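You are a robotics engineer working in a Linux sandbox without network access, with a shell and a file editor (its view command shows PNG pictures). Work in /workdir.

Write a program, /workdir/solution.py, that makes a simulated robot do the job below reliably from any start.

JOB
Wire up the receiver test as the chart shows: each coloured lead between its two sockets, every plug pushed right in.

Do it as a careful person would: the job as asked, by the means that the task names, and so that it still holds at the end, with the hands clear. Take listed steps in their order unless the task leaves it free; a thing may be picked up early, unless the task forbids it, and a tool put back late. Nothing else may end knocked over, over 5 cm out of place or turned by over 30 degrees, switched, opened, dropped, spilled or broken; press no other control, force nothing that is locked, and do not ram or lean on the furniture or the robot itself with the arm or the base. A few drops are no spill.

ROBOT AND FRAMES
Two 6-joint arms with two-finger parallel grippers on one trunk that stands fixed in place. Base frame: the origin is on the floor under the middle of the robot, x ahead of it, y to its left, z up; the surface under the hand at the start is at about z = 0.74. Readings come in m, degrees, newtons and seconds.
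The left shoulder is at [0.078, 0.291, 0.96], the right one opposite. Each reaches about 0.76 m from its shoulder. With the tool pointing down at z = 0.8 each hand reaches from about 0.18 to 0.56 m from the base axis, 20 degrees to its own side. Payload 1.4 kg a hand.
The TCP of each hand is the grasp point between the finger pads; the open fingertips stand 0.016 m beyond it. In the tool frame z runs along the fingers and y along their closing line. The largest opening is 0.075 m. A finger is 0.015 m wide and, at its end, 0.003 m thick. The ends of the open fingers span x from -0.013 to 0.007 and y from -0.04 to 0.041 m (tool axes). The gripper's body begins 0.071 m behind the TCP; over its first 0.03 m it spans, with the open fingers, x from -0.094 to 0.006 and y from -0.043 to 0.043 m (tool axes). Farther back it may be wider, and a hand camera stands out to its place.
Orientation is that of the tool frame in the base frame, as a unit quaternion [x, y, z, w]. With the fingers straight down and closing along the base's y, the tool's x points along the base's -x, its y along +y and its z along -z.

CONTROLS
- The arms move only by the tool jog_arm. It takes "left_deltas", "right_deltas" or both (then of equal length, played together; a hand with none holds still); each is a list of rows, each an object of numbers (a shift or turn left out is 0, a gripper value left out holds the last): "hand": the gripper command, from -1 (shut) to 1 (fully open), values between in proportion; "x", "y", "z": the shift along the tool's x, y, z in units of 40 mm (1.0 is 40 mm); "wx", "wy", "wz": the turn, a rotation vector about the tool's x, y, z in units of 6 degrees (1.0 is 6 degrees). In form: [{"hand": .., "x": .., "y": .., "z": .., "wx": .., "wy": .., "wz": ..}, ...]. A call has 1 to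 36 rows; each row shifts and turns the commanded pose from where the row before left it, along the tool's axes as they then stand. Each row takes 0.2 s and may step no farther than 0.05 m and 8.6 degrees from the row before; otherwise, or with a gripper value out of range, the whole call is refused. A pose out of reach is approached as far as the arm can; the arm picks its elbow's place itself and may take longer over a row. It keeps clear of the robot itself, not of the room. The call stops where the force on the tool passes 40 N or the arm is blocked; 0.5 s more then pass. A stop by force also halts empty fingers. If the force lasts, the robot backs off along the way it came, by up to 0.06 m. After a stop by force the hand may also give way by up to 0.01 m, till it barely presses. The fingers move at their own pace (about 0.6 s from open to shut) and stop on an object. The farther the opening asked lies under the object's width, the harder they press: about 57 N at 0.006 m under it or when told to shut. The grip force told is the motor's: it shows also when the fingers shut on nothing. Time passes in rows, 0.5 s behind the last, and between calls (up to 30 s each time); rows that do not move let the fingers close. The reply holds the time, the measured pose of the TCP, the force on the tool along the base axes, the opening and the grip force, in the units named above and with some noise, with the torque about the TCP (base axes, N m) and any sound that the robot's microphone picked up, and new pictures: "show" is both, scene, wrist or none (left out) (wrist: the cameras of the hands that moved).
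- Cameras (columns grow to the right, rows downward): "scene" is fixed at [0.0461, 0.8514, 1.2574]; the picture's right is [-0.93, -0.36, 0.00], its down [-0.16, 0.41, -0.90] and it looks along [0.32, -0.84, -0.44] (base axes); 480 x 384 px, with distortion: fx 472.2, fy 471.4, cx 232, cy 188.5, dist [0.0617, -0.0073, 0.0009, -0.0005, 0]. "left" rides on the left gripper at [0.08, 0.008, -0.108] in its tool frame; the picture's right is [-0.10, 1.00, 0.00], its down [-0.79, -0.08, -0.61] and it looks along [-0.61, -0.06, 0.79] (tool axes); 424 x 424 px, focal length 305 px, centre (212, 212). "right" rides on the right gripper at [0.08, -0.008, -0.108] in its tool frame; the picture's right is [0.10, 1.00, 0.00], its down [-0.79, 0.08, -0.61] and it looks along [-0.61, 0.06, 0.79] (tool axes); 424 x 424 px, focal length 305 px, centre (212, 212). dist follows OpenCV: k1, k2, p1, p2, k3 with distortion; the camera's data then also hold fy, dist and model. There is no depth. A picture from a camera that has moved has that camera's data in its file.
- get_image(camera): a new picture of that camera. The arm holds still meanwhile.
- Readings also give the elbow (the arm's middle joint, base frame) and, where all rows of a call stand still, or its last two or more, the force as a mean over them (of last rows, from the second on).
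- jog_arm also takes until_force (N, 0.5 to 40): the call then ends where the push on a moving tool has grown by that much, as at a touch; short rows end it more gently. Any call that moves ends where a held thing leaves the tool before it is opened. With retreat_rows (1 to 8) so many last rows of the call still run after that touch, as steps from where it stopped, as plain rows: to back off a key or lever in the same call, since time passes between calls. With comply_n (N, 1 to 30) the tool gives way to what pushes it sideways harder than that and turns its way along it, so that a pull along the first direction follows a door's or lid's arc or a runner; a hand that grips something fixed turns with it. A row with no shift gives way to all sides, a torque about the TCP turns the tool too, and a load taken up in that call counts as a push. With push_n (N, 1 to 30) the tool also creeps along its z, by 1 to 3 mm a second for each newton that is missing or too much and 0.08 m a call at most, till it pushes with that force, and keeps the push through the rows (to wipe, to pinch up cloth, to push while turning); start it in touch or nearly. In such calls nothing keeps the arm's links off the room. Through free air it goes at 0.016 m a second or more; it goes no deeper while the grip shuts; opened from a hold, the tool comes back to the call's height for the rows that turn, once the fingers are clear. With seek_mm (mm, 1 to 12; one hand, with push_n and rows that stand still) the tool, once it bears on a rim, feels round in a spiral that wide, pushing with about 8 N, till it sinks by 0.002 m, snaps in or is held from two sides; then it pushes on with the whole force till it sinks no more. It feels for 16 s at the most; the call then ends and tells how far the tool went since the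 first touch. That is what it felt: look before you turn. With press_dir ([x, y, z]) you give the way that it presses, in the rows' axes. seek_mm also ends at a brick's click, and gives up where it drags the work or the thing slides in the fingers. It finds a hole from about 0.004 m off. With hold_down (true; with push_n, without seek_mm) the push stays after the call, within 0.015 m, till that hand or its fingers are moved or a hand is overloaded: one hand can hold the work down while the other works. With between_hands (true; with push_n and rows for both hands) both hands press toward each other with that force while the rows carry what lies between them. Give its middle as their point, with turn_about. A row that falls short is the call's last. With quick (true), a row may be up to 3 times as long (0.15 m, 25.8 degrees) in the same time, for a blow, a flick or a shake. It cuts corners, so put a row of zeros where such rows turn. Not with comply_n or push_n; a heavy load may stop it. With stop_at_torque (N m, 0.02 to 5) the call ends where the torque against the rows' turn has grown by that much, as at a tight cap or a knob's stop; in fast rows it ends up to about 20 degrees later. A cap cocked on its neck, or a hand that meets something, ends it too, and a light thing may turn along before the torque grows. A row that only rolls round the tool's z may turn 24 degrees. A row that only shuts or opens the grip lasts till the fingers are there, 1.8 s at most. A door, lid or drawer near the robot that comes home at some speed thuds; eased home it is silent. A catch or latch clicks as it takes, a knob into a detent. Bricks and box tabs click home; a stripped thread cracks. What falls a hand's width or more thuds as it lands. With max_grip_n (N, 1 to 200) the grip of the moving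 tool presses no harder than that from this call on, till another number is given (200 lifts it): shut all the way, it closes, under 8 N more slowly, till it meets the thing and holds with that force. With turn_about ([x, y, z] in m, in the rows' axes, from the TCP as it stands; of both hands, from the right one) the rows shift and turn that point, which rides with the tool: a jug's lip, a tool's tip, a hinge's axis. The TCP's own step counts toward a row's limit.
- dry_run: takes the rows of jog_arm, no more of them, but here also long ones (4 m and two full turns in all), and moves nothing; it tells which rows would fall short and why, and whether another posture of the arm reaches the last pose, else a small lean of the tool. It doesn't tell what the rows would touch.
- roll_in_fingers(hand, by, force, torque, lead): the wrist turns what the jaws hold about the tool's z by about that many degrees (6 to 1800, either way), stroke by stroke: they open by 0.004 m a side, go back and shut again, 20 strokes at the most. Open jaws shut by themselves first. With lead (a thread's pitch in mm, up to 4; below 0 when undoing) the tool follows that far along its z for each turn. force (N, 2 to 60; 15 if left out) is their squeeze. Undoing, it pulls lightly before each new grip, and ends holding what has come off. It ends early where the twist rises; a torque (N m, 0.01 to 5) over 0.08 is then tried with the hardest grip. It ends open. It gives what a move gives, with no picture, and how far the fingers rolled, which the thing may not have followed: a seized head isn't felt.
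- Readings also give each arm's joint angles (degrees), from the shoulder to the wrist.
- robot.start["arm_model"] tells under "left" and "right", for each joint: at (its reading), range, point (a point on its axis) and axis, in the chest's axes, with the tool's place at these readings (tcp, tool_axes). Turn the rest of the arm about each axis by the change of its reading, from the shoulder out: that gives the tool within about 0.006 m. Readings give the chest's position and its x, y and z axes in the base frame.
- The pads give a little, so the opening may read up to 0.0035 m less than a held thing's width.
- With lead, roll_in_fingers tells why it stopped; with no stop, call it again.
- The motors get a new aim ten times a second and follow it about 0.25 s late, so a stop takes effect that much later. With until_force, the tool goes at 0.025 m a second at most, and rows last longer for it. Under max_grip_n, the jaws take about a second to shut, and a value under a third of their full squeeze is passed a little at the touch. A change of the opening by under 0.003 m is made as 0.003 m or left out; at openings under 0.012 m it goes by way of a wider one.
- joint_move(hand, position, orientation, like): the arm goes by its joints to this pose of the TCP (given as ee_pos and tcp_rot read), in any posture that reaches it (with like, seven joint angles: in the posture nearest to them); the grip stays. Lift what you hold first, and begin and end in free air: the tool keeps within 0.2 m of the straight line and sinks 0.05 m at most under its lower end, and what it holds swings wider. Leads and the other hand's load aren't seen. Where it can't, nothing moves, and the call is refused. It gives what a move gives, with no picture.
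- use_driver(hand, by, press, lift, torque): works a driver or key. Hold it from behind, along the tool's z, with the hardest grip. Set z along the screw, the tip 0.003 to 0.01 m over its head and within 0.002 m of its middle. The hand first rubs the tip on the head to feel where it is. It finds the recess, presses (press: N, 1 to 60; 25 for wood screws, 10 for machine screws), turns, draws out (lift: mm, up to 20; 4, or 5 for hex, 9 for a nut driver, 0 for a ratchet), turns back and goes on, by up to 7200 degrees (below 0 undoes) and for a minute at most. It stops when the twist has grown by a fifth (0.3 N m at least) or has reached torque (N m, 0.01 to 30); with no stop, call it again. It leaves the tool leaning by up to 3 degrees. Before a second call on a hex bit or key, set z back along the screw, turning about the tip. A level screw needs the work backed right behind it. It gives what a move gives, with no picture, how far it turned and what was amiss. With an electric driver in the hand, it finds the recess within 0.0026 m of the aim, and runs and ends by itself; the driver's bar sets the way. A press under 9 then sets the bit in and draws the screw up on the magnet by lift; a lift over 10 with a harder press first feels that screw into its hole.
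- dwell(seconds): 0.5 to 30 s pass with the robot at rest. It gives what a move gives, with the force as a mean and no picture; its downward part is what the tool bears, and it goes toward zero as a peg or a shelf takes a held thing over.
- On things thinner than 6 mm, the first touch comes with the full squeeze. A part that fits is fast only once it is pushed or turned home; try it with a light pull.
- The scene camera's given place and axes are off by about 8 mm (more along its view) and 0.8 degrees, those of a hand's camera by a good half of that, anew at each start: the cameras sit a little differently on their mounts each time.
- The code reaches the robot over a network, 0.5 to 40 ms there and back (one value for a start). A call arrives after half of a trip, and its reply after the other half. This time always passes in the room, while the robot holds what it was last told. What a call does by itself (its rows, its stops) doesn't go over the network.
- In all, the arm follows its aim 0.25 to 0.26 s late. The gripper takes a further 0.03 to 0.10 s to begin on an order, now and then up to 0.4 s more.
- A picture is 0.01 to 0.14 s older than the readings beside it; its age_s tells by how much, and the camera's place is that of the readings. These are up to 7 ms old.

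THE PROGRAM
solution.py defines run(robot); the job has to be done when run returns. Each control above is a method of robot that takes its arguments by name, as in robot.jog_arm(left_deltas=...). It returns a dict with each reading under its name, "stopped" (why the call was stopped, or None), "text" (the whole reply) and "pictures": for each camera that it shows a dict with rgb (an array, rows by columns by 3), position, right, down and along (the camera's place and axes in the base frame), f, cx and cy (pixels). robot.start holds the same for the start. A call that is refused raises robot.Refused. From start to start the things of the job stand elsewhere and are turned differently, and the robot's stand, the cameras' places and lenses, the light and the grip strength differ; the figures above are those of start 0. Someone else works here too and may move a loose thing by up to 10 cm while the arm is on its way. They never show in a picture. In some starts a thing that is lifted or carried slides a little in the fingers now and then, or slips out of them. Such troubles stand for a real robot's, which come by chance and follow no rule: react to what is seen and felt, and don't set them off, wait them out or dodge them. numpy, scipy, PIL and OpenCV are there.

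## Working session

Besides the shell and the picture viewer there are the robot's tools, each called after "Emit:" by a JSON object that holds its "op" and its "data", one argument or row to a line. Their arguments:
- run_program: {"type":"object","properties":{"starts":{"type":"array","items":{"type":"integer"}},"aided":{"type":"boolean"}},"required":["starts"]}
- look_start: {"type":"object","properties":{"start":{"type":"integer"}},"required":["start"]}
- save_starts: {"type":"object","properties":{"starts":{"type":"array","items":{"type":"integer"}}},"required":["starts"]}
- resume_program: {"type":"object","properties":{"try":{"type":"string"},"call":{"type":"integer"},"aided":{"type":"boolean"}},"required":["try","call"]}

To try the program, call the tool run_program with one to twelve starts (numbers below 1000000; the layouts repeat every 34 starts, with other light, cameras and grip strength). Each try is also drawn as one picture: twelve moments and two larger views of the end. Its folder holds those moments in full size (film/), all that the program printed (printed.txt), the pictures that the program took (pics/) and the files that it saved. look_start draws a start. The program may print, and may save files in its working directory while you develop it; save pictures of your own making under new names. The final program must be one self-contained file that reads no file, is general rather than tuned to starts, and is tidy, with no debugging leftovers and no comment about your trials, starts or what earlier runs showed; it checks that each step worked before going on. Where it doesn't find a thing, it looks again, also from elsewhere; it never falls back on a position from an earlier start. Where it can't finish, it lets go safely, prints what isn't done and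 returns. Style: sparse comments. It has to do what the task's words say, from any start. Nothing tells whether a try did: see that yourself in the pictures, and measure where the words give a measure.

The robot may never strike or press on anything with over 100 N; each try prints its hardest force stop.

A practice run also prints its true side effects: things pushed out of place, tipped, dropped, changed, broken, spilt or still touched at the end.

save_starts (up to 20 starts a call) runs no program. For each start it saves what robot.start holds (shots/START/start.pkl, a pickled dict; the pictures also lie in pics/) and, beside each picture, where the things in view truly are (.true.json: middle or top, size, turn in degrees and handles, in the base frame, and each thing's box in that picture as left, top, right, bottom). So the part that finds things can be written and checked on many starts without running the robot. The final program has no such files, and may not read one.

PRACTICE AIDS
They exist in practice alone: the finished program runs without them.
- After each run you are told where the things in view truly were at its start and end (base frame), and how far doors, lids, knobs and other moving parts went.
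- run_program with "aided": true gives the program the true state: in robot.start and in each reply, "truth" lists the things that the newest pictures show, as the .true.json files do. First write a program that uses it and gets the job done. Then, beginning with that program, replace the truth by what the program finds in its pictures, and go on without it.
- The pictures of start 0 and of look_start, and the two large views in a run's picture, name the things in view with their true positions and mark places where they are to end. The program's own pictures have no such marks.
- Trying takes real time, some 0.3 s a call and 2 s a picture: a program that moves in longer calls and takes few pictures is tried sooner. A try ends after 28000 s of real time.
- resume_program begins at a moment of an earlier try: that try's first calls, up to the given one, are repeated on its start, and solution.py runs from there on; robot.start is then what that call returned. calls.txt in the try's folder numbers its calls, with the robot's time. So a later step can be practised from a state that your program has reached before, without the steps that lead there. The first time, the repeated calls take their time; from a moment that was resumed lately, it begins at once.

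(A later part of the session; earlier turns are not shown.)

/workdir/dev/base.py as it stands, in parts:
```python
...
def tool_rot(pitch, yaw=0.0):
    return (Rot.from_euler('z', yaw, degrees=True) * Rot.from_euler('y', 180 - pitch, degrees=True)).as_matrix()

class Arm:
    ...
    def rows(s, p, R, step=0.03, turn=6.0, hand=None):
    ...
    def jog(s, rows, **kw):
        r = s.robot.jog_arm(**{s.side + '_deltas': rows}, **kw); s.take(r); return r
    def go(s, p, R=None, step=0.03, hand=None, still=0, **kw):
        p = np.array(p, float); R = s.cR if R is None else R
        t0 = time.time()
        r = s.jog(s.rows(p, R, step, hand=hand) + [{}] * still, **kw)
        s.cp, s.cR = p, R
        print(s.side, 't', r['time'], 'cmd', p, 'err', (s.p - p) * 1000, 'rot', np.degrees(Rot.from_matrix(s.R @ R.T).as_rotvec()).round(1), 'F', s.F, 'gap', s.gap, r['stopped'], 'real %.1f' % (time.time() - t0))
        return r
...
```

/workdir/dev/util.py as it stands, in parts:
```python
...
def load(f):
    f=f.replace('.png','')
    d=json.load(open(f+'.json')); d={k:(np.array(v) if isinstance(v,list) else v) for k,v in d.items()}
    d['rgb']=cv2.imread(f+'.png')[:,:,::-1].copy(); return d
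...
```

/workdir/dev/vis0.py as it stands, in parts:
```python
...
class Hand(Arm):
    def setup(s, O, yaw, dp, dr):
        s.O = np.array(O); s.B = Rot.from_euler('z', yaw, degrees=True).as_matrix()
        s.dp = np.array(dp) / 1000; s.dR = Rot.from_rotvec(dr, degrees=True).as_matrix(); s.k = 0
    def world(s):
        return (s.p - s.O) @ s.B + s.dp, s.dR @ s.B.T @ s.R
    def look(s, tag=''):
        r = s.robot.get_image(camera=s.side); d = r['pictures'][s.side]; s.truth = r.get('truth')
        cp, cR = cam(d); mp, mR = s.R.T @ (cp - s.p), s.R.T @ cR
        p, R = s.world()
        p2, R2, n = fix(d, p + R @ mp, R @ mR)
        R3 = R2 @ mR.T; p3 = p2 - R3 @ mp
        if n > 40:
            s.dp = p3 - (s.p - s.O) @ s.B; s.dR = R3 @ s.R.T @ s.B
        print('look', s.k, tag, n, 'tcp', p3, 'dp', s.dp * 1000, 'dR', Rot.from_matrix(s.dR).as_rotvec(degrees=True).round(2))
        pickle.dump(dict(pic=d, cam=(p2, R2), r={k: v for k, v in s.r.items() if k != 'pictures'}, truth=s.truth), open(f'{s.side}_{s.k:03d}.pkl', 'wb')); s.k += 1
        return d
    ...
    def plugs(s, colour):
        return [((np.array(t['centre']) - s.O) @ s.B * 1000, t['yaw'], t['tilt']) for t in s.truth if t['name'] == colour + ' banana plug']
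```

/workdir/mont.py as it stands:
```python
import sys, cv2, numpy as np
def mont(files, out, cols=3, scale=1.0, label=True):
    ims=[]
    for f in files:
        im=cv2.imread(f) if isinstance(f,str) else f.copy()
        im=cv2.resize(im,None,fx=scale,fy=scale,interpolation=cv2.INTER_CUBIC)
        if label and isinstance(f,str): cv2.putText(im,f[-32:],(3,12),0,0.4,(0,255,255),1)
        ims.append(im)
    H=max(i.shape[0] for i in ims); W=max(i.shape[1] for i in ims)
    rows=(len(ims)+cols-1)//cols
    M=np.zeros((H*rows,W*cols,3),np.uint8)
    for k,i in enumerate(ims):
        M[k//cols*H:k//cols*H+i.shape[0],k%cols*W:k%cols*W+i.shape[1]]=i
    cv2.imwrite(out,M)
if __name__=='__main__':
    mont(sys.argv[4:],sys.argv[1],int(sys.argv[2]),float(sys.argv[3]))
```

View /workdir/v/a.png

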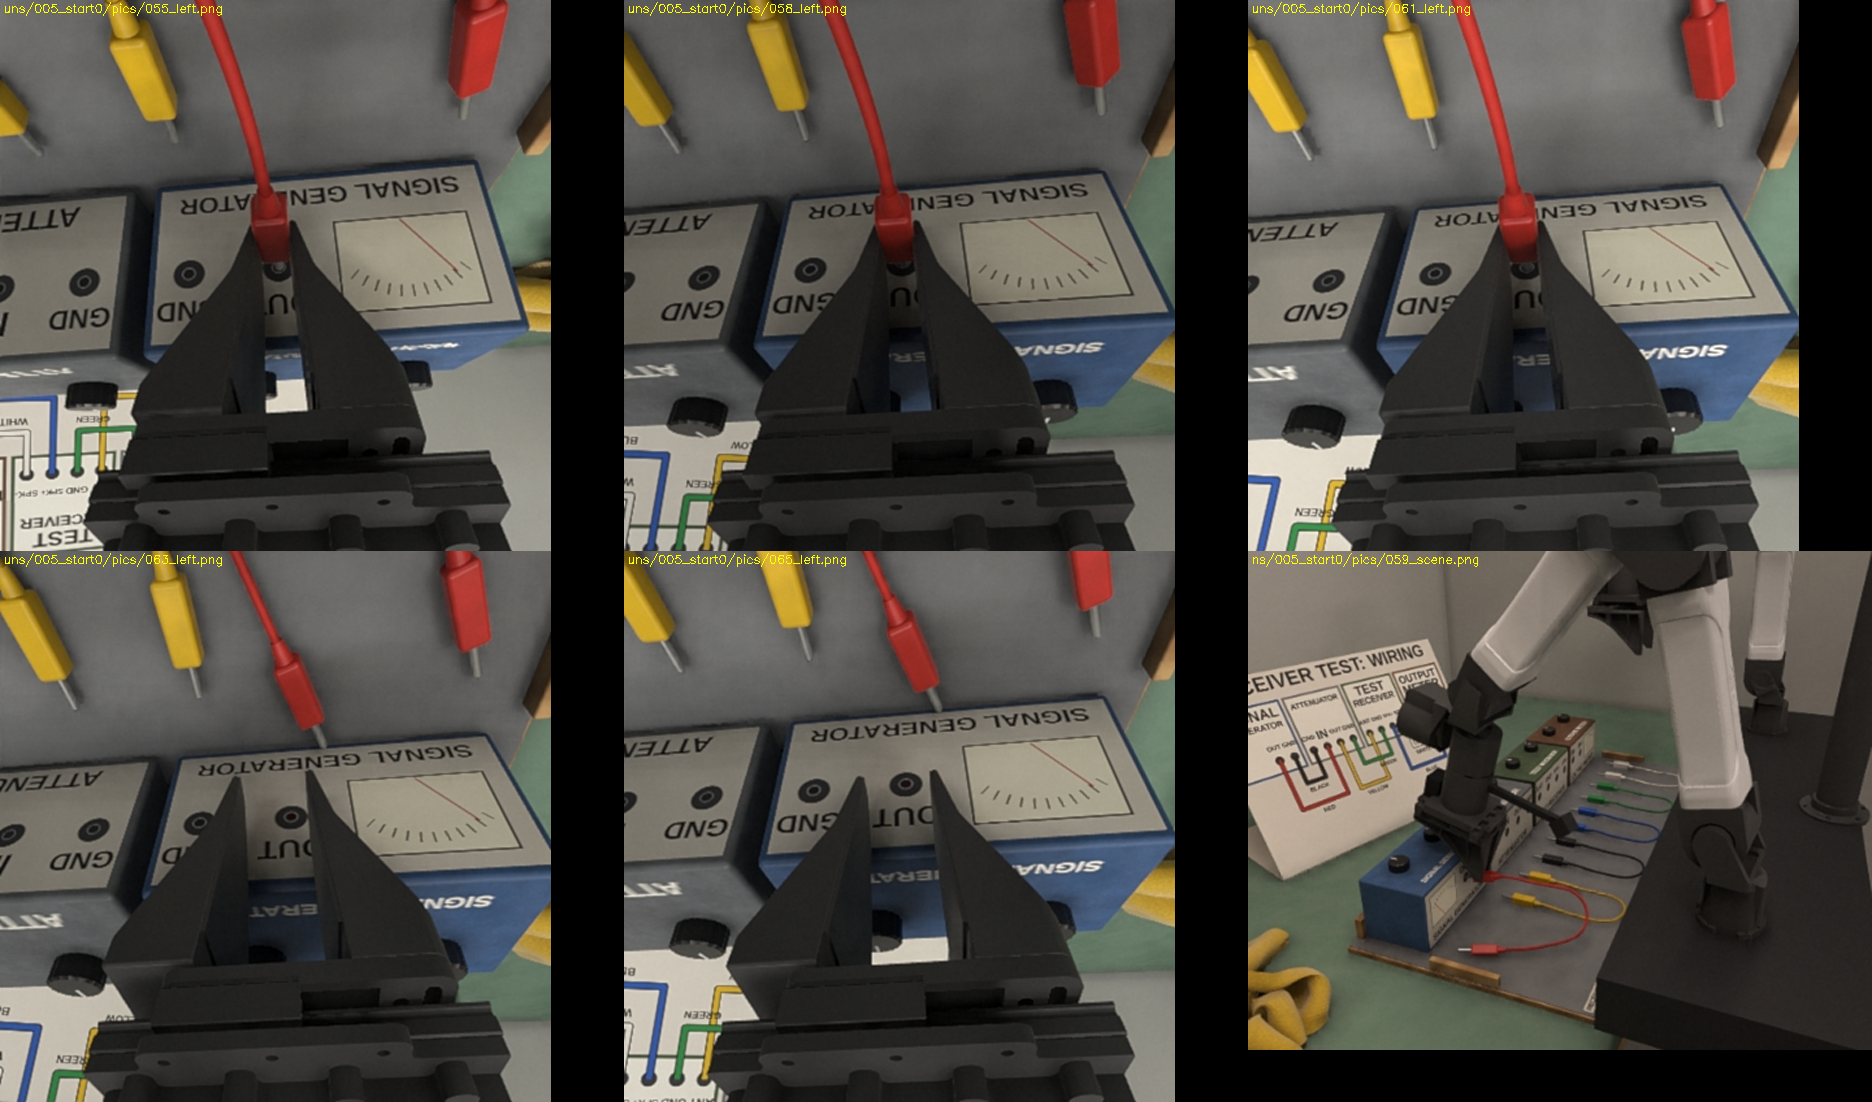

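```bash
cd /workdir/dev; python3 - <<'E'
from util import *
import pickle
for k in range(8):
    d=pickle.load(open(f'../runs/005_start0/left_{k:03d}.pkl','rb')); r=d['r']
    print(k,r['left_ee_pos'],Rot.from_quat(r['left_tcp_rot']).as_euler('ZYX',degrees=True).round(1),r['left_joint angles'],r['left_contact_force'],r['left_torque'])
print(r.keys())
E
```

```text
0 [0.3452, 0.2577, 0.7995] [-177.6   28.9 -179. ] [9.6, 5.9, 0.0, 147.2, -1.6, 94.7, 10.5] [0.6, 0.5, 0.4] [0.01, 0.03, -0.01]
1 [0.3468, 0.2581, 0.8136] [-177.3   28.1 -179.1] [9.4, 3.6, 0.0, 144.8, 3.9, 94.8, 10.8] [0.1, -0.1, -0.3] [0.01, -0.03, -0.04]
2 [0.3581, 0.2594, 0.813] [-177.    28.2 -179. ] [8.9, 5.9, 0.0, 142.4, 3.9, 94.7, 10.4] [-0.9, -0.2, -0.7] [-0.01, -0.04, 0.0]
3 [0.3707, 0.2597, 0.819] [-178.1   14.8 -178.6] [6.7, 15.9, 0.0, 124.8, 24.6, 90.8, 8.3] [-10.3, -0.2, 7.7] [-0.02, -0.1, -0.04]
4 [0.3705, 0.2598, 0.8211] [-177.5   10.1 -179.2] [6.5, 19.2, 0.0, 119.4, 31.3, 90.8, 8.9] [-16.4, -1.7, 12.0] [0.08, -0.61, 0.1]
5 [0.3707, 0.2554, 0.8214] [-177.7   10.2 -178.5] [7.0, 19.2, 0.0, 119.4, 31.2, 90.2, 9.2] [-16.1, -3.1, 12.4] [0.24, -0.59, 0.14]
6 [0.3767, 0.2576, 0.8306] [-177.3   16.  -178.7] [7.1, 14.6, 0.0, 123.3, 26.2, 91.4, 9.4] [-4.7, -1.1, -1.7] [-0.04, -0.01, 0.05]
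7 [0.3813, 0.2598, 0.9178] [-178.8   17.   179.4] [7.6, 6.9, 0.0, 111.1, 45.3, 93.2, 8.4] [0.0, 0.0, -1.2] [-0.02, -0.02, 0.07]
dict_keys(['stopped', 'text', 'time', 'left_ee_pos', 'left_tcp_rot', 'left_contact_force', 'left_torque', 'left_finger_gap', 'left_finger_force', 'left_joint angles', 'left_elbow', 'right_ee_pos', 'right_tcp_rot', 'right_contact_force', 'right_torque', 'right_finger_gap', 'right_finger_force', 'right_joint angles', 'right_elbow', "left joints allow a turn about the tool's z of", 'chest position', 'chest axes', 'stops so far', 'truth'])
```

```bash
cd /workdir/dev; cat > kin0.py <<'E'
class Kin:
    def __init__(s, m, chest):
        k = [0, 1, 3, 4, 5, 6]; s.k = k
        s.q0 = np.radians(np.array(m['at'])[k]); s.pt = np.array(m['point'])[k] + chest
        s.ax = np.array(m['axis'])[k]; s.ax /= np.linalg.norm(s.ax, axis=1)[:, None]
        s.tcp = np.array(m['tcp']) + chest
        u, _, vt = np.linalg.svd(np.array(m['tool_axes']).T); s.R0 = u @ vt
    def fk(s, q):
        R, t = np.eye(3), np.zeros(3); A, P = [], []
        for a, c, d in zip(s.ax, s.pt, q - s.q0):
            A.append(R @ a); P.append(R @ c + t)
            r = Rot.from_rotvec(a * d).as_matrix(); t = t + R @ (c - r @ c); R = R @ r
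        p = R @ s.tcp + t; A = np.array(A)
        return p, R @ s.R0, np.r_[np.cross(A, p - np.array(P)).T, A.T]
    def ik(s, p, R, q):
        for _ in range(8):
            a, b, J = s.fk(q)
            q = q + np.linalg.solve(J, np.r_[p - a, Rot.from_matrix(R @ b.T).as_rotvec()])
        return q
E
cat > e4.py <<'E'
def run(robot):
    log = []; rng = np.random.default_rng(0)
    L, Rr = Arm(robot, 'left'), Arm(robot, 'right')
    Rr.go([0.28, -0.3, 1.0])
    for A, y in ((L, 0.15), (Rr, -0.15)):
        K = Kin(robot.start['arm_model'][A.side], np.array(robot.start['chest position']))
        def rec(tag):
            q = np.radians(np.array(A.r[A.side + '_joint angles'])[K.k])
            log.append(dict(side=A.side, tag=tag, cp=A.cp, cR=A.cR, p=A.p, R=A.R, q=q, qm=K.ik(A.p, A.R, q), qc=K.ik(A.cp, A.cR, q), J=K.fk(q)[2], fk=K.fk(q)[0],
                F=A.r.get(A.side + '_mean force', A.F), T=A.r[A.side + '_torque'], stop=A.r['stopped']))
        A.go([0.32, y, 0.88], tool_rot(35), hand=-0.9); rec('a')
        q0 = log[-1]['qc']
        for k in range(24):
            q = q0 + np.radians(rng.normal(size=6) * [.4, .4, .4, 1.2, 1.2, 1.2]) * (3 if k < 8 else 1)
            A.go(*K.fk(q)[:2]); rec('free')
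        if robot.start['left_ee_pos'][1] == 0.1603:
            A.go([0.355, y, 0.81], tool_rot(50)); A.go([0.37, y, 0.80]); rec('a')
            p, R = A.cp.copy(), A.cR
            q0 = log[-1]['qc']; J = log[-1]['J']
            for F in (2, 4, 6, 8, 10, 12, 15, 18, 12, 6, 0):
                q = q0 + J.T @ [F, 0, 0, 0, 0, 0] / np.array([80, 80, 80, 10, 10, 10])
                A.go(*K.fk(q)[:2], still=2); rec('push')
            A.go([0.33, y, 0.85], tool_rot(35))
        A.go([0.28, y * 2, 1.0], tool_rot(0))
    pickle.dump(log, open('log.pkl', 'wb'))
E
cat base.py kin0.py e4.py > ../solution.py
```

```text
(no output)
```

Emit:
{"op": "run_program", "data": {
  "starts": [0,2]
}}

```text
start 0: the program ran to its end; ended at 80 s after 81 calls; force stops 0; side effects: none; picture: runs/006_start0/film.png
truly, at the start (base frame, m): red test lead middle [0.244, 0.302, 0.753]; red banana plug middle [0.332, 0.331, 0.756], turned -90.0 degrees; red banana plug middle [0.331, 0.273, 0.756], turned -90.0 degrees; black test lead middle [0.243, 0.082, 0.753]; black banana plug middle [0.33, 0.111, 0.756], turned -90.0 degrees; black banana plug middle [0.33, 0.053, 0.756], turned -90.0 degrees; yellow test lead middle [0.243, 0.192, 0.753]; yellow banana plug middle [0.331, 0.221, 0.756], turned -90.0 degrees; yellow banana plug middle [0.331, 0.163, 0.756], turned -90.0 degrees; green test lead middle [0.241, -0.138, 0.753]; green banana plug middle [0.329, -0.109, 0.756], turned -90.0 degrees; green banana plug middle [0.329, -0.167, 0.756], turned -90.0 degrees; blue test lead middle [0.242, -0.028, 0.753]; blue banana plug middle [0.33, 0.001, 0.756], turned -90.0 degrees; blue banana plug middle [0.329, -0.057, 0.756], turned -90.0 degrees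; white test lead middle [0.241, -0.248, 0.753]
truly, at the end (base frame, m): red test lead middle [0.244, 0.302, 0.753]; red banana plug middle [0.332, 0.331, 0.756], turned -90.0 degrees; red banana plug middle [0.332, 0.273, 0.756], turned -90.0 degrees; black test lead middle [0.243, 0.082, 0.753]; black banana plug middle [0.331, 0.111, 0.756], turned -90.0 degrees; black banana plug middle [0.33, 0.053, 0.756], turned -90.0 degrees; yellow test lead middle [0.244, 0.192, 0.753]; yellow banana plug middle [0.331, 0.221, 0.756], turned -90.0 degrees; yellow banana plug middle [0.331, 0.163, 0.756], turned -90.0 degrees; green test lead middle [0.242, -0.138, 0.753]; green banana plug middle [0.329, -0.109, 0.756], turned -90.0 degrees; green banana plug middle [0.329, -0.167, 0.756], turned -90.0 degrees; blue test lead middle [0.242, -0.028, 0.753]; blue banana plug middle [0.33, 0.001, 0.756], turned -90.0 degrees; blue banana plug middle [0.33, -0.057, 0.756], turned -90.0 degrees; white test lead middle [0.241, -0.248, 0.753]
742] rot [-0.4  0.3 -0.5] F [-0.3  0.2 -0.2] gap 0.0042 None real 0.6
right t 60.7 cmd [ 0.3213 -0.1375  0.8815] err [-1.9686 -3.4855 -3.1777] rot [-0.8  0.5 -0.1] F [0.3 0.9 0. ] gap 0.0042 None real 0.4
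right t 61.4 cmd [ 0.3181 -0.1536  0.8821] err [-2.8406  0.5823 -3.7566] rot [-0.1  0.6  0.3] F [0.8 0.5 0.3] gap 0.0042 None real 0.4
right t 62.1 cmd [ 0.3237 -0.1441  0.8865] err [-4.1086 -2.556  -4.5429] rot [-0.6  0.8  0. ] F [-0.6  0.1 -0.8] gap 0.0042 None real 0.4
right t 63.3 cmd [ 0.355 -0.15   0.81 ] err [1.8 2.  3.3] rot [ 0.9 -0.3 -0.1] F [0.3 0.5 0.9] gap 0.0042 None real 0.5
right t 64.0 cmd [ 0.37 -0.15  0.8 ] err [-3.7 -3.2 -0.6] rot [-0.1  0.3 -0.3] F [-1.  -0.1  0.3] gap 0.0042 None real 0.4
right t 65.1 cmd [ 0.3794 -0.1471  0.8081] err [-6.4277 -3.1724 -3.8613] rot [-0.5  1.1  0.1] F [-2.1 -0.6  0.9] gap 0.0042 None real 0.9
right t 66.2 cmd [ 0.3886 -0.1445  0.8165] err [-15.0971  -6.1888 -12.0758] rot [-1.7  3.3  0.7] F [-3.6 -0.1 -0.1] gap 0.0041 None real 1.3
right t 67.4 cmd [ 0.3975 -0.1422  0.8252] err [-23.2939  -9.0444 -20.6265] rot [-2.6  5.5  1.5] F [-6.7 -0.6  0.1] gap 0.0041 None real 1.1
right t 68.5 cmd [ 0.4061 -0.1401  0.8343] err [-31.4043 -11.3347 -29.2959] rot [-3.8  7.7  2.2] F [-6.9 -0.7 -0.5] gap 0.0041 None real 1.1
right t 69.6 cmd [ 0.4144 -0.1382  0.8437] err [-39.3153 -13.3563 -38.166 ] rot [-4.7  9.9  2.6] F [-8.1 -0.2  0.5] gap 0.0041 None real 1.1
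right t 70.7 cmd [ 0.4224 -0.1367  0.8533] err [-46.0145 -14.5061 -47.018 ] rot [-5.7 11.8  3.2] F [-10.1  -1.4   1.5] gap 0.0041 None real 1.2
right t 71.9 cmd [ 0.4338 -0.1349  0.8683] err [-56.8034 -16.7168 -61.083 ] rot [-7.4 15.   4.4] F [-12.6  -0.6   0.9] gap 0.0041 None real 1.4
right t 73.0 cmd [ 0.4444 -0.1337  0.8838] err [-66.5289 -18.1069 -75.9731] rot [-9.  18.2  5.5] F [-16.4  -0.4  -0.9] gap 0.0041 None real 1.1
right t 74.3 cmd [ 0.4224 -0.1367  0.8533] err [-45.8145 -14.2061 -46.818 ] rot [-5.5 11.8  3.3] F [-9.8 -0.7  0.1] gap 0.0041 None real 1.5
right t 75.6 cmd [ 0.3975 -0.1422  0.8252] err [-22.4939  -7.3444 -20.0265] rot [-2.4  5.3  1.2] F [-4.7  0.2  0.7] gap 0.0041 None real 1.3
right t 77.0 cmd [ 0.37 -0.15  0.8 ] err [0.3 0.5 1.6] rot [ 0.4 -0.3 -0.4] F [0.4 0.4 0.7] gap 0.0042 None real 0.9
right t 78.1 cmd [ 0.33 -0.15  0.85] err [-2.9 -3.3 -4.7] rot [-0.7  0.4 -0.1] F [ 1.3  0.1 -0.7] gap 0.0042 None real 0.8
right t 80.2 cmd [ 0.28 -0.3   1.  ] err [-2.4  0.9 -0.4] rot [ 0.   0.  -0.1] F [-1.2  0.  -1.6] gap 0.0042 None real 0.9

start 2: the program ran to its end; ended at 46 s after 53 calls; force stops 0; side effects: none; picture: runs/006_start2/film.png
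truly, at the start (base frame, m): red test lead middle [0.381, 0.364, 0.753]; red banana plug middle [0.469, 0.393, 0.756], turned -90.0 degrees; red banana plug middle [0.468, 0.335, 0.756], turned -90.0 degrees; black test lead middle [0.38, 0.144, 0.753]; black banana plug middle [0.468, 0.173, 0.756], turned -90.0 degrees; black banana plug middle [0.468, 0.115, 0.756], turned -90.0 degrees; yellow test lead middle [0.381, 0.254, 0.753]; yellow banana plug middle [0.468, 0.283, 0.756], turned -90.0 degrees; yellow banana plug middle [0.468, 0.225, 0.756], turned -90.0 degrees; green test lead middle [0.379, -0.076, 0.753]; green banana plug middle [0.467, -0.047, 0.756], turned -90.0 degrees; green banana plug middle [0.467, -0.105, 0.756], turned -90.0 degrees; blue test lead middle [0.38, 0.034, 0.753]; blue banana plug middle [0.467, 0.063, 0.756], turned -90.0 degrees; blue banana plug middle [0.467, 0.005, 0.756], turned -90.0 degrees; white test lead middle [0.379, -0.186, 0.753]
truly, at the end (base frame, m): red test lead middle [0.381, 0.364, 0.753]; red banana plug middle [0.469, 0.393, 0.756], turned -90.0 degrees; red banana plug middle [0.468, 0.335, 0.756], turned -90.0 degrees; black test lead middle [0.38, 0.144, 0.753]; black banana plug middle [0.468, 0.173, 0.756], turned -90.0 degrees; black banana plug middle [0.468, 0.115, 0.756], turned -90.0 degrees; yellow test lead middle [0.381, 0.254, 0.753]; yellow banana plug middle [0.468, 0.283, 0.756], turned -90.0 degrees; yellow banana plug middle [0.468, 0.225, 0.756], turned -90.0 degrees; green test lead middle [0.379, -0.076, 0.753]; green banana plug middle [0.467, -0.047, 0.756], turned -90.0 degrees; green banana plug middle [0.467, -0.105, 0.756], turned -90.0 degrees; blue test lead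 middle [0.38, 0.034, 0.753]; blue banana plug middle [0.467, 0.063, 0.756], turned -90.0 degrees; blue banana plug middle [0.467, 0.005, 0.756], turned -90.0 degrees; white test lead middle [0.379, -0.186, 0.753]
 [-0.4  0.2 -0.2] gap 0.0045 None real 0.5
right t 32.9 cmd [ 0.3124 -0.1379  0.8692] err [-0.8326 -0.4585  1.1212] rot [-0.3 -0.1 -0.3] F [ 0.3 -0.6  1. ] gap 0.0045 None real 0.5
right t 33.6 cmd [ 0.3109 -0.1491  0.8772] err [-2.7545 -2.8951 -5.0505] rot [-0.7  0.8  0.3] F [ 0.3 -0.1 -1.2] gap 0.0045 None real 0.4
right t 34.3 cmd [ 0.321  -0.1429  0.8805] err [-3.9686 -2.9623 -4.3534] rot [-0.8  1.   0.3] F [ 0.5 -0.8 -0.3] gap 0.0045 None real 0.3
right t 35.1 cmd [ 0.3231 -0.1423  0.8827] err [-0.2661 -1.3264 -1.6861] rot [-0.3  0.3  0.2] F [ 0.9  0.2 -0.7] gap 0.0045 None real 0.4
right t 35.8 cmd [ 0.3178 -0.15    0.8761] err [-0.2591  0.0638  1.2155] rot [ 0.5 -0.4  0.2] F [-0.8  0.2  0.1] gap 0.0045 None real 0.7
right t 36.6 cmd [ 0.3101 -0.159   0.8779] err [-1.3881 -0.1212 -3.9402] rot [ 0.1  0.4 -0.1] F [-0.2  0.5  0. ] gap 0.0045 None real 0.5
right t 37.4 cmd [ 0.3179 -0.1577  0.8782] err [-3.0808  0.1641 -1.7629] rot [0.1 0.7 0.7] F [-1.2 -0.6 -0.2] gap 0.0045 None real 0.4
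right t 38.0 cmd [ 0.3299 -0.1476  0.8871] err [-4.1154 -1.7301 -5.4774] rot [-0.9  1.1  0.5] F [-0.5  0.6  0.3] gap 0.0045 None real 0.4
right t 38.8 cmd [ 0.3233 -0.1385  0.8863] err [-3.1391 -1.9506 -5.0537] rot [-0.5  0.4 -0.2] F [-0.8  0.6 -1.1] gap 0.0045 None real 0.4
right t 39.5 cmd [ 0.3221 -0.1524  0.8809] err [2.3085 0.8063 1.6723] rot [ 0.3 -0.3  0.2] F [0.8 0.4 1.1] gap 0.0045 None real 0.4
right t 40.2 cmd [ 0.3248 -0.1483  0.878 ] err [-2.048  -1.512  -0.5957] rot [-0.4  0.3  0.3] F [-0.1  0.9 -0.2] gap 0.0045 None real 0.4
right t 40.9 cmd [ 0.3133 -0.1492  0.8782] err [ 2.2814 -1.4516 -0.6726] rot [-0.3 -0.3 -0.1] F [ 0.7  0.8 -0.9] gap 0.0045 None real 0.6
right t 41.6 cmd [ 0.321  -0.1472  0.8771] err [-3.4978 -2.1283 -1.6639] rot [-0.5  0.3 -0.1] F [-0.8 -1.9 -0.3] gap 0.0045 None real 0.3
right t 42.3 cmd [ 0.319  -0.1454  0.8793] err [-2.415  -3.1683 -4.0766] rot [-0.6  0.5 -0.3] F [ 0.8 -1.3 -0.1] gap 0.0045 None real 0.3
right t 43.0 cmd [ 0.3213 -0.1375  0.8815] err [-3.3707 -2.3831 -3.5786] rot [-0.5  0.8  0. ] F [-0.4 -0.7  1.1] gap 0.0045 None real 0.5
right t 43.8 cmd [ 0.3181 -0.1536  0.8821] err [-2.04    0.2818 -3.5556] rot [0.  0.5 0.5] F [-0.2  0.2  0.3] gap 0.0045 None real 0.4
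right t 44.5 cmd [ 0.3237 -0.1441  0.8865] err [-2.9111 -3.4521 -3.6439] rot [-0.7  0.8 -0.1] F [ 1.1  1.  -0.6] gap 0.0045 None real 0.4
right t 46.4 cmd [ 0.28 -0.3   1.  ] err [-1.5 -0.1 -0.4] rot [-0.3 -0.3 -0. ] F [-2.3  1.   0. ] gap 0.0045 None real 1.0
```

```bash
cd /workdir/dev; python3 - <<'E'
from util import *
import pickle
np.set_printoptions(precision=2)
for s in (0,2):
  log=pickle.load(open(f'../runs/006_start{s}/log.pkl','rb'))
  for side in ('left','right'):
    l=[e for e in log if e['side']==side]
    print(s,side,'fk err',(l[0]['fk']-l[0]['p'])*1000,(l[5]['fk']-l[5]['p'])*1000)
    E=np.array([np.degrees(b['qc']-b['qm']) for a,b in zip(l,l[1:]) if b['tag']=='free']); D=np.array([np.degrees(b['qm']-a['qm']) for a,b in zip(l,l[1:]) if b['tag']=='free'])
    for j in range(6):
        up=D[:,j]>0.3; dn=D[:,j]<-0.3
        print('  j',j,'up %.2f+-%.2f  dn %.2f+-%.2f'%(E[up,j].mean(),E[up,j].std(),E[dn,j].mean(),E[dn,j].std()))
    if s==0 and side=='left':
        for j in (1,3): print(' '.join('%.2f/%.2f'%t for t in sorted(zip(D[:,j],E[:,j]))))
    for e in l:
        if e['tag']=='push':
            print(e['p']*1000,Rot.from_matrix(e['R']).as_euler('ZYX',degrees=True),'F',np.array(e['F']),'dq',np.degrees(e['qc']-e['qm']),'tau',-e['J'].T@np.r_[e['F'],e['T']])
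E
```

```text
0 left fk err [-0.07 -0.03  0.03] [-0.28 -0.06 -0.17]
  j 0 up 0.18+-0.12  dn -0.21+-0.07
  j 1 up 0.36+-0.16  dn -0.21+-0.10
  j 2 up 0.25+-0.16  dn -0.35+-0.24
  j 3 up 0.32+-0.17  dn -0.50+-0.30
  j 4 up 0.34+-0.16  dn -0.22+-0.12
  j 5 up 0.20+-0.15  dn -0.34+-0.16
-0.94/-0.17 -0.90/-0.19 -0.46/-0.19 -0.43/-0.11 -0.32/-0.16 -0.31/-0.42 -0.18/-0.54 -0.06/-0.20 -0.04/0.42 -0.03/0.19 -0.03/0.01 0.00/0.44 0.01/0.15 0.03/-0.66 0.09/0.11 0.10/-0.22 0.11/-0.17 0.13/-0.48 0.17/0.07 0.26/0.27 0.52/0.40 0.68/0.14 0.72/0.60 0.80/0.30
-6.93/-0.88 -5.68/-0.61 -4.07/-0.84 -2.01/-0.01 -1.59/-0.67 -1.44/-0.80 -1.10/-0.19 -0.91/-0.56 -0.57/-0.37 -0.31/-0.10 -0.08/-0.12 0.07/0.02 0.15/0.12 0.17/0.29 0.27/0.56 0.30/0.65 0.66/0.41 1.48/0.09 1.77/0.15 2.23/0.55 2.78/0.18 3.75/0.21 3.85/0.54 7.54/0.42
[375.8 146.4 806.5] [-178.35   51.68 -178.44] F [-0.34  0.25  0.22] dq [-0.37  0.19 -0.19 -0.68  0.13 -0.31] tau [ 0.01 -0.   -0.13 -0.06 -0.02  0.04]
[377.4 146.3 807.6] [-178.09   51.93 -178.18] F [-3.27 -0.29  0.55] dq [-0.43  0.03 -0.57 -2.28  0.87 -0.21] tau [-0.61 -0.17 -0.85 -0.37  0.22 -0.02]
[377.8 146.5 807.9] [-178.     52.04 -178.26] F [-5.05  0.26  0.38] dq [-0.66 -0.17 -1.   -4.12  1.37 -0.26] tau [-0.68 -0.48 -1.59 -0.7   0.26 -0.05]
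[378.2 146.3 808.1] [-177.75   52.08 -178.01] F [-6.93  0.16  0.22] dq [-0.83 -0.37 -1.45 -5.85  2.11 -0.34] tau [-1.   -0.82 -2.3  -1.07  0.36 -0.  ]
[378.6 146.4 808.4] [-177.66   52.18 -178.09] F [-8.88  0.43 -0.06] dq [-1.08 -0.57 -1.87 -7.7   2.59 -0.41] tau [-1.2  -1.18 -3.1  -1.44  0.43 -0.  ]
[379.5 146.1 809.3] [-177.31   52.53 -177.65] F [-10.75   0.33  -0.41] dq [-1.24 -0.73 -2.49 -8.94  3.32 -0.37] tau [-1.53 -1.49 -3.75 -1.74  0.56 -0.01]
[380.3 146.2 809.8] [-177.05   52.58 -177.65] F [-14.52   0.33   0.17] dq [ -1.54  -1.01  -3.   -11.91   4.16  -0.53] tau [-2.08 -1.77 -4.86 -2.23  0.76 -0.04]
[380.8 146.4 810.1] [-177.04   52.68 -177.64] F [-15.84   0.22   0.53] dq [ -1.8   -1.29  -3.73 -14.5    5.19  -0.43] tau [-2.37 -1.84 -5.22 -2.42  0.85  0.02]
[379.7 146.6 809.4] [-177.56   52.54 -178.15] F [-9.7  -0.11  0.58] dq [-1.3  -0.75 -2.33 -9.24  2.99 -0.33] tau [-1.47 -1.02 -3.06 -1.41  0.51 -0.05]
[378.6 146.7 808.3] [-177.83   52.19 -178.17] F [-4.43 -0.08  0.07] dq [-0.58 -0.2  -0.96 -3.96  1.31 -0.24] tau [-0.74 -0.51 -1.43 -0.66  0.29  0.  ]
[372.1 148.1 803.1] [-179.44   50.67 -179.36] F [ 0.28 -0.15  0.66] dq [-0.12  0.31  0.12  0.31 -0.17 -0.1 ] tau [-0.01  0.24  0.28  0.13 -0.02  0.01]
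0 right fk err [-0.1  -0.14  0.07] [-0.24 -0.3  -0.18]
  j 0 up 0.15+-0.10  dn -0.18+-0.11
  j 1 up 0.44+-0.11  dn -0.29+-0.09
  j 2 up 0.17+-0.06  dn -0.59+-0.16
  j 3 up 0.13+-0.18  dn -0.34+-0.22
  j 4 up 0.20+-0.18  dn -0.27+-0.15
  j 5 up 0.11+-0.11  dn -0.42+-0.26
[ 373.  -150.3  804.2] [178.69  51.18 179.12] F [-1.6  -0.9   0.09] dq [-0.1   0.3  -0.75 -0.87  0.14 -0.22] tau [ 0.05 -0.26 -0.73 -0.34 -0.06  0.03]
[ 373.5 -150.7  804.4] [178.76  51.33 179.28] F [-3.71 -0.63  0.4 ] dq [-0.28  0.07 -1.25 -2.51  0.67 -0.1 ] tau [-0.37 -0.4  -1.29 -0.59  0.11  0.03]
[ 374.2 -151.2  804.6] [178.68  51.43 179.11] F [-5.3  -0.35  0.18] dq [-0.29 -0.13 -1.82 -4.01  1.55  0.08] tau [-0.63 -0.7  -1.87 -0.89  0.19  0.02]
[ 374.7 -151.4  805. ] [178.76  51.54 179.27] F [-6.73 -0.32  0.04] dq [-0.49 -0.3  -2.24 -5.84  2.09  0.17] tau [-0.9  -0.92 -2.37 -1.12  0.34  0.03]
[ 375.1 -151.6  805.5] [178.26  51.58 179.03] F [-8.36 -0.63  0.63] dq [-0.66 -0.41 -2.66 -7.82  2.63 -0.12] tau [-1.01 -1.   -2.89 -1.37  0.34  0.04]
[ 376.4 -151.2  806.3] [177.91  51.94 178.86] F [-10.7  -0.7   0.2] dq [-0.92 -0.7  -3.06 -9.32  3.04 -0.21] tau [-1.32 -1.33 -3.69 -1.69  0.44 -0.01]
[ 377.  -151.6  807.2] [177.91  52.09 178.85] F [-13.43  -0.62   0.28] dq [ -1.13  -0.82  -3.82 -11.98   4.06  -0.06] tau [-1.75 -1.72 -4.65 -2.17  0.6   0.03]
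[ 377.9 -151.8  807.8] [177.73  52.3  178.76] F [-15.92  -0.64  -0.08] dq [ -1.37  -1.11  -4.53 -14.51   4.99  -0.01] tau [-2.08 -2.14 -5.58 -2.6   0.73  0.03]
[ 376.6 -150.9  806.5] [177.75  51.93 178.52] F [-10.18  -0.62   0.62] dq [-0.82 -0.65 -3.09 -9.2   3.29 -0.2 ] tau [-1.34 -1.21 -3.48 -1.63  0.46  0.07]
[ 375.  -149.5  805.2] [178.1   51.58 178.7 ] F [-4.57 -0.48  0.58] dq [-0.51 -0.23 -1.52 -4.14  1.28 -0.39] tau [-0.51 -0.47 -1.53 -0.71  0.15  0.01]
[ 370.3 -149.5  801.6] [179.04  50.31 179.29] F [-0.13  0.16  0.49] dq [-0.08  0.31 -0.09  0.05 -0.22 -0.55] tau [-0.06  0.2   0.17  0.11  0.05 -0.08]
2 left fk err [-0.13  0.01  0.  ] [ 0.09 -0.21  0.61]
  j 0 up 0.14+-0.13  dn -0.34+-0.13
  j 1 up 0.44+-0.21  dn -0.28+-0.08
  j 2 up 0.41+-0.14  dn -0.36+-0.09
  j 3 up 0.32+-0.22  dn -0.47+-0.25
  j 4 up 0.19+-0.09  dn -0.38+-0.20
  j 5 up 0.18+-0.17  dn -0.32+-0.16
2 right fk err [-0.07 -0.08  0.09] [ 0.01 -0.4   0.09]
  j 0 up 0.15+-0.07  dn -0.07+-0.11
  j 1 up 0.32+-0.13  dn -0.30+-0.09
  j 2 up 0.16+-0.17  dn -0.55+-0.17
  j 3 up 0.39+-0.14  dn -0.35+-0.20
  j 4 up 0.36+-0.18  dn -0.20+-0.19
  j 5 up 0.33+-0.14  dn -0.10+-0.21
```

```bash
cd /workdir/dev
cat > ctl0.py <<'E'
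STIFF = np.array([80, 80, 80, 10, 10, 10.])
SLACK = np.radians([.17, .3, .3, .33, .26, .25])
LOG = open('log.txt', 'w')
def log(*a): print(*a, file=LOG, flush=True)
class H(Hand):
    def init(s):
        s.K = Kin(ARM_MODEL[s.side], np.array([0, 0, 0.96])); s.resync()
    def q(s): return s.K.ik(s.p, s.R, np.radians(np.array(s.r[s.side + '_joint angles'])[s.K.k]))
    def resync(s):
        q = s.q(); J = s.K.fk(q)[2]
        w = np.r_[s.F, s.r[s.side + '_torque']]
        s.cp, s.cR, _ = s.K.fk(q - (J.T @ w / STIFF if np.linalg.norm(s.F) > 3 else 0))
    def go(s, p, R=None, step=0.03, hand=None, still=0, **kw):
        p = np.array(p, float); R = s.cR if R is None else R
        r = s.jog(s.rows(p, R, step, hand=hand) + [{}] * still, **kw)
        s.cp, s.cR = p, R
        if r['stopped']: log('STOP', r['stopped']); s.resync()
        s.Fm = np.array(r.get(s.side + '_mean force', s.F))
        extra = [l for l in r['text'].split('\n') if 'sound' in l or 'hear' in l or 'click' in l]
        if extra: log(extra)
        return r
    def qdes(s, p, R):
        return s.K.ik(s.O + s.B @ (np.array(p) - s.dp), s.B @ s.dR.T @ R, s.q())
    def to(s, p, R, settle=0, tol=0.0005, **kw):
        qd = s.qdes(p, R); qc = qd + SLACK * np.clip((qd - s.q()) / SLACK, -1, 1)
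        s.go(*s.K.fk(qc)[:2], **kw); errs = []
        for k in range(settle + 1):
            e = p - s.world()[0]; errs.append((e * 1000).round(1).tolist())
            if k == settle or np.linalg.norm(e * [0.4, 1, 1]) < tol: break
            q = s.q(); J = s.K.fk(q)[2]
            w = np.array([0.4, 1, 1, .05, .05, .05]); A = J * w[:, None]
            b = np.r_[s.B @ e, J[3:] @ (qd - q)] * w
            dq = np.linalg.solve(A.T @ A + 1e-4 * np.eye(6), A.T @ b)
            act = np.abs(dq) * np.linalg.norm(A, axis=0) > 0.0002
            lead = (qc - q) * np.sign(dq)
            qc = np.where(act, q + dq + np.sign(dq) * np.maximum(lead, 0.7 * SLACK), qc)
            s.go(*s.K.fk(qc)[:2])
        s.bias = qc - qd
        log('to', np.array(p) * 1000, errs, s.F)
    def push(s, p, R, F, **kw):
        qd = s.qdes(p, R); J = s.K.fk(qd)[2]
        s.go(*s.K.fk(qd + s.bias + J[:3].T @ (s.B @ F) / STIFF)[:2], still=2, **kw)
        w, Rw = s.world()
        log('push', np.array(p) * 1000, F, '->', (w * 1000).round(1), Rot.from_matrix(Rw @ R.T).as_rotvec(degrees=True).round(1), s.Fm, s.r[s.side + '_torque'])
E
sed -i "s/print('look'/log('look'/" vis0.py
python3 - <<'E'
import pickle
d=pickle.load(open('../shots/0/start.pkl','rb'))
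open('am0.py','w').write('ARM_MODEL = '+repr(d['arm_model'])+'\n')
E
cat > e5.py <<'E'
PITCH = 33
def near(A, colour, p):
    return min(A.plugs(colour), key=lambda t: np.linalg.norm(t[0] / 1000 - p))
def pick(A, colour, guess):
    A.to([guess[0] - 0.02, guess[1], 0.10], tool_rot(PITCH), hand=-0.2); A.look()
    c, yaw, _ = near(A, colour, guess); c = c / 1000; yaw = yaw + 90.35
    yaw = (yaw + 90) % 180 - 90
    P = tool_rot(PITCH, yaw); u = np.array([np.cos(np.radians(yaw)), np.sin(np.radians(yaw)), 0])
    g = c - 0.0185 * u; g[2] = A.touch
    A.to(g + [0, 0, 0.03], P); A.look()
    A.to(g + [0, 0, 0.008], P, settle=3)
    A.to(g, P, settle=1)
    A.go(A.cp, hand=-1); A.look('shut'); log(A.gap, A.plugs(colour))
    A.to(g + [0, 0, 0.055], P, step=0.015)
def insert(A, colour, v, off=(0, 0)):
    P = tool_rot(PITCH)
    A.to([-0.07, v, 0.075], P, step=0.015); A.look(); w = A.world()[0]
    rel = near(A, colour, w + [0.015, 0, -0.015])[0] / 1000 - w; log('rel', rel * 1000, A.plugs(colour))
    g = np.array([-0.033, v + off[0], 0.053 + off[1]]) - rel
    A.to(g - [0.004, 0, 0], P, settle=2); A.look()
    A.to(g, P, settle=4); A.look(); log(A.plugs(colour))
    x = 0
    for F in (1, 2, 3, 4, 5, 6, 8, 10, 12, 14, 16, 18):
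        x = min(0.02, max(x, A.world()[0][0] - g[0] + 0.002))
        A.push(g + [x, 0, 0], P, [F, 0, 0])
        if F in (3, 6, 10, 14, 18): A.look(); log(A.plugs(colour))
    w = A.world()[0]
    for F in (8, 0): A.push([w[0] - 0.001, g[1], g[2]], P, [F, 0, 0])
    A.look(); log(A.plugs(colour))
    A.go(A.cp, hand=-0.4); A.look(); log(A.plugs(colour))
    A.to(w + [-0.015, 0, 0.04], P); A.look(); log(A.plugs(colour))
def run(robot):
    L, Rr = H(robot, 'left'), H(robot, 'right'); L.init(); Rr.init()
    L.setup([0.392, 0.0267, 0.75], -0.35, [-1.47, 1.58, 8.54], [0.91, 0.34, -2.31]); L.touch = 0.0245
    Rr.go([0.30, -0.3, 1.0], tool_rot(0))
    pick(L, 'black', np.array([-0.062, 0.084, 0.006])); insert(L, 'black', 0.192)
    L.to([-0.09, 0.12, 0.2], tool_rot(0)); L.look(); robot.get_image(camera='scene')
E
cat base.py vis0.py kin0.py am0.py ctl0.py e5.py > ../solution.py
```

```text
(no output)
```

Emit:
{"op": "run_program", "data": {
  "starts": [0],
  "aided": true
}}

```text
start 0: the program ran to its end; ended at 60 s after 53 calls; force stops 0; side effects: none; picture: runs/007_start0/film.png
truly, at the start (base frame, m): red test lead middle [0.244, 0.302, 0.753]; red banana plug middle [0.332, 0.331, 0.756], turned -90.0 degrees; red banana plug middle [0.331, 0.273, 0.756], turned -90.0 degrees; black test lead middle [0.243, 0.082, 0.753]; black banana plug middle [0.33, 0.111, 0.756], turned -90.0 degrees; black banana plug middle [0.33, 0.053, 0.756], turned -90.0 degrees; yellow test lead middle [0.243, 0.192, 0.753]; yellow banana plug middle [0.331, 0.221, 0.756], turned -90.0 degrees; yellow banana plug middle [0.331, 0.163, 0.756], turned -90.0 degrees; green test lead middle [0.241, -0.138, 0.753]; green banana plug middle [0.329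, -0.109, 0.756], turned -90.0 degrees; green banana plug middle [0.329, -0.167, 0.756], turned -90.0 degrees; blue test lead middle [0.242, -0.028, 0.753]; blue banana plug middle [0.33, 0.001, 0.756], turned -90.0 degrees; blue banana plug middle [0.329, -0.057, 0.756], turned -90.0 degrees; white test lead middle [0.241, -0.248, 0.753]
truly, at the end (base frame, m): red test lead middle [0.244, 0.302, 0.753]; red banana plug middle [0.332, 0.331, 0.756], turned -90.0 degrees; red banana plug middle [0.331, 0.273, 0.756], turned -90.0 degrees; black test lead middle [0.243, 0.082, 0.753]; black banana plug middle [0.33, 0.111, 0.756], turned -90.0 degrees; black banana plug middle [0.33, 0.053, 0.756], turned -90.0 degrees; yellow test lead middle [0.243, 0.192, 0.753]; yellow banana plug middle [0.331, 0.221, 0.756], turned -90.0 degrees; yellow banana plug middle [0.331, 0.163, 0.756], turned -90.0 degrees; green test lead middle [0.241, -0.138, 0.753]; green banana plug middle [0.329, -0.109, 0.756], turned -90.0 degrees; green banana plug middle [0.329, -0.167, 0.756], turned -90.0 degrees; blue test lead middle [0.242, -0.028, 0.753]; blue banana plug middle [0.33, 0.001, 0.756], turned -90.0 degrees; blue banana plug middle [0.329, -0.057, 0.756], turned -90.0 degrees; white test lead middle [0.241, -0.248, 0.753]
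  return _methods._mean(a, axis=axis, dtype=dtype,
  ret = ret.dtype.type(ret / rcount)
```

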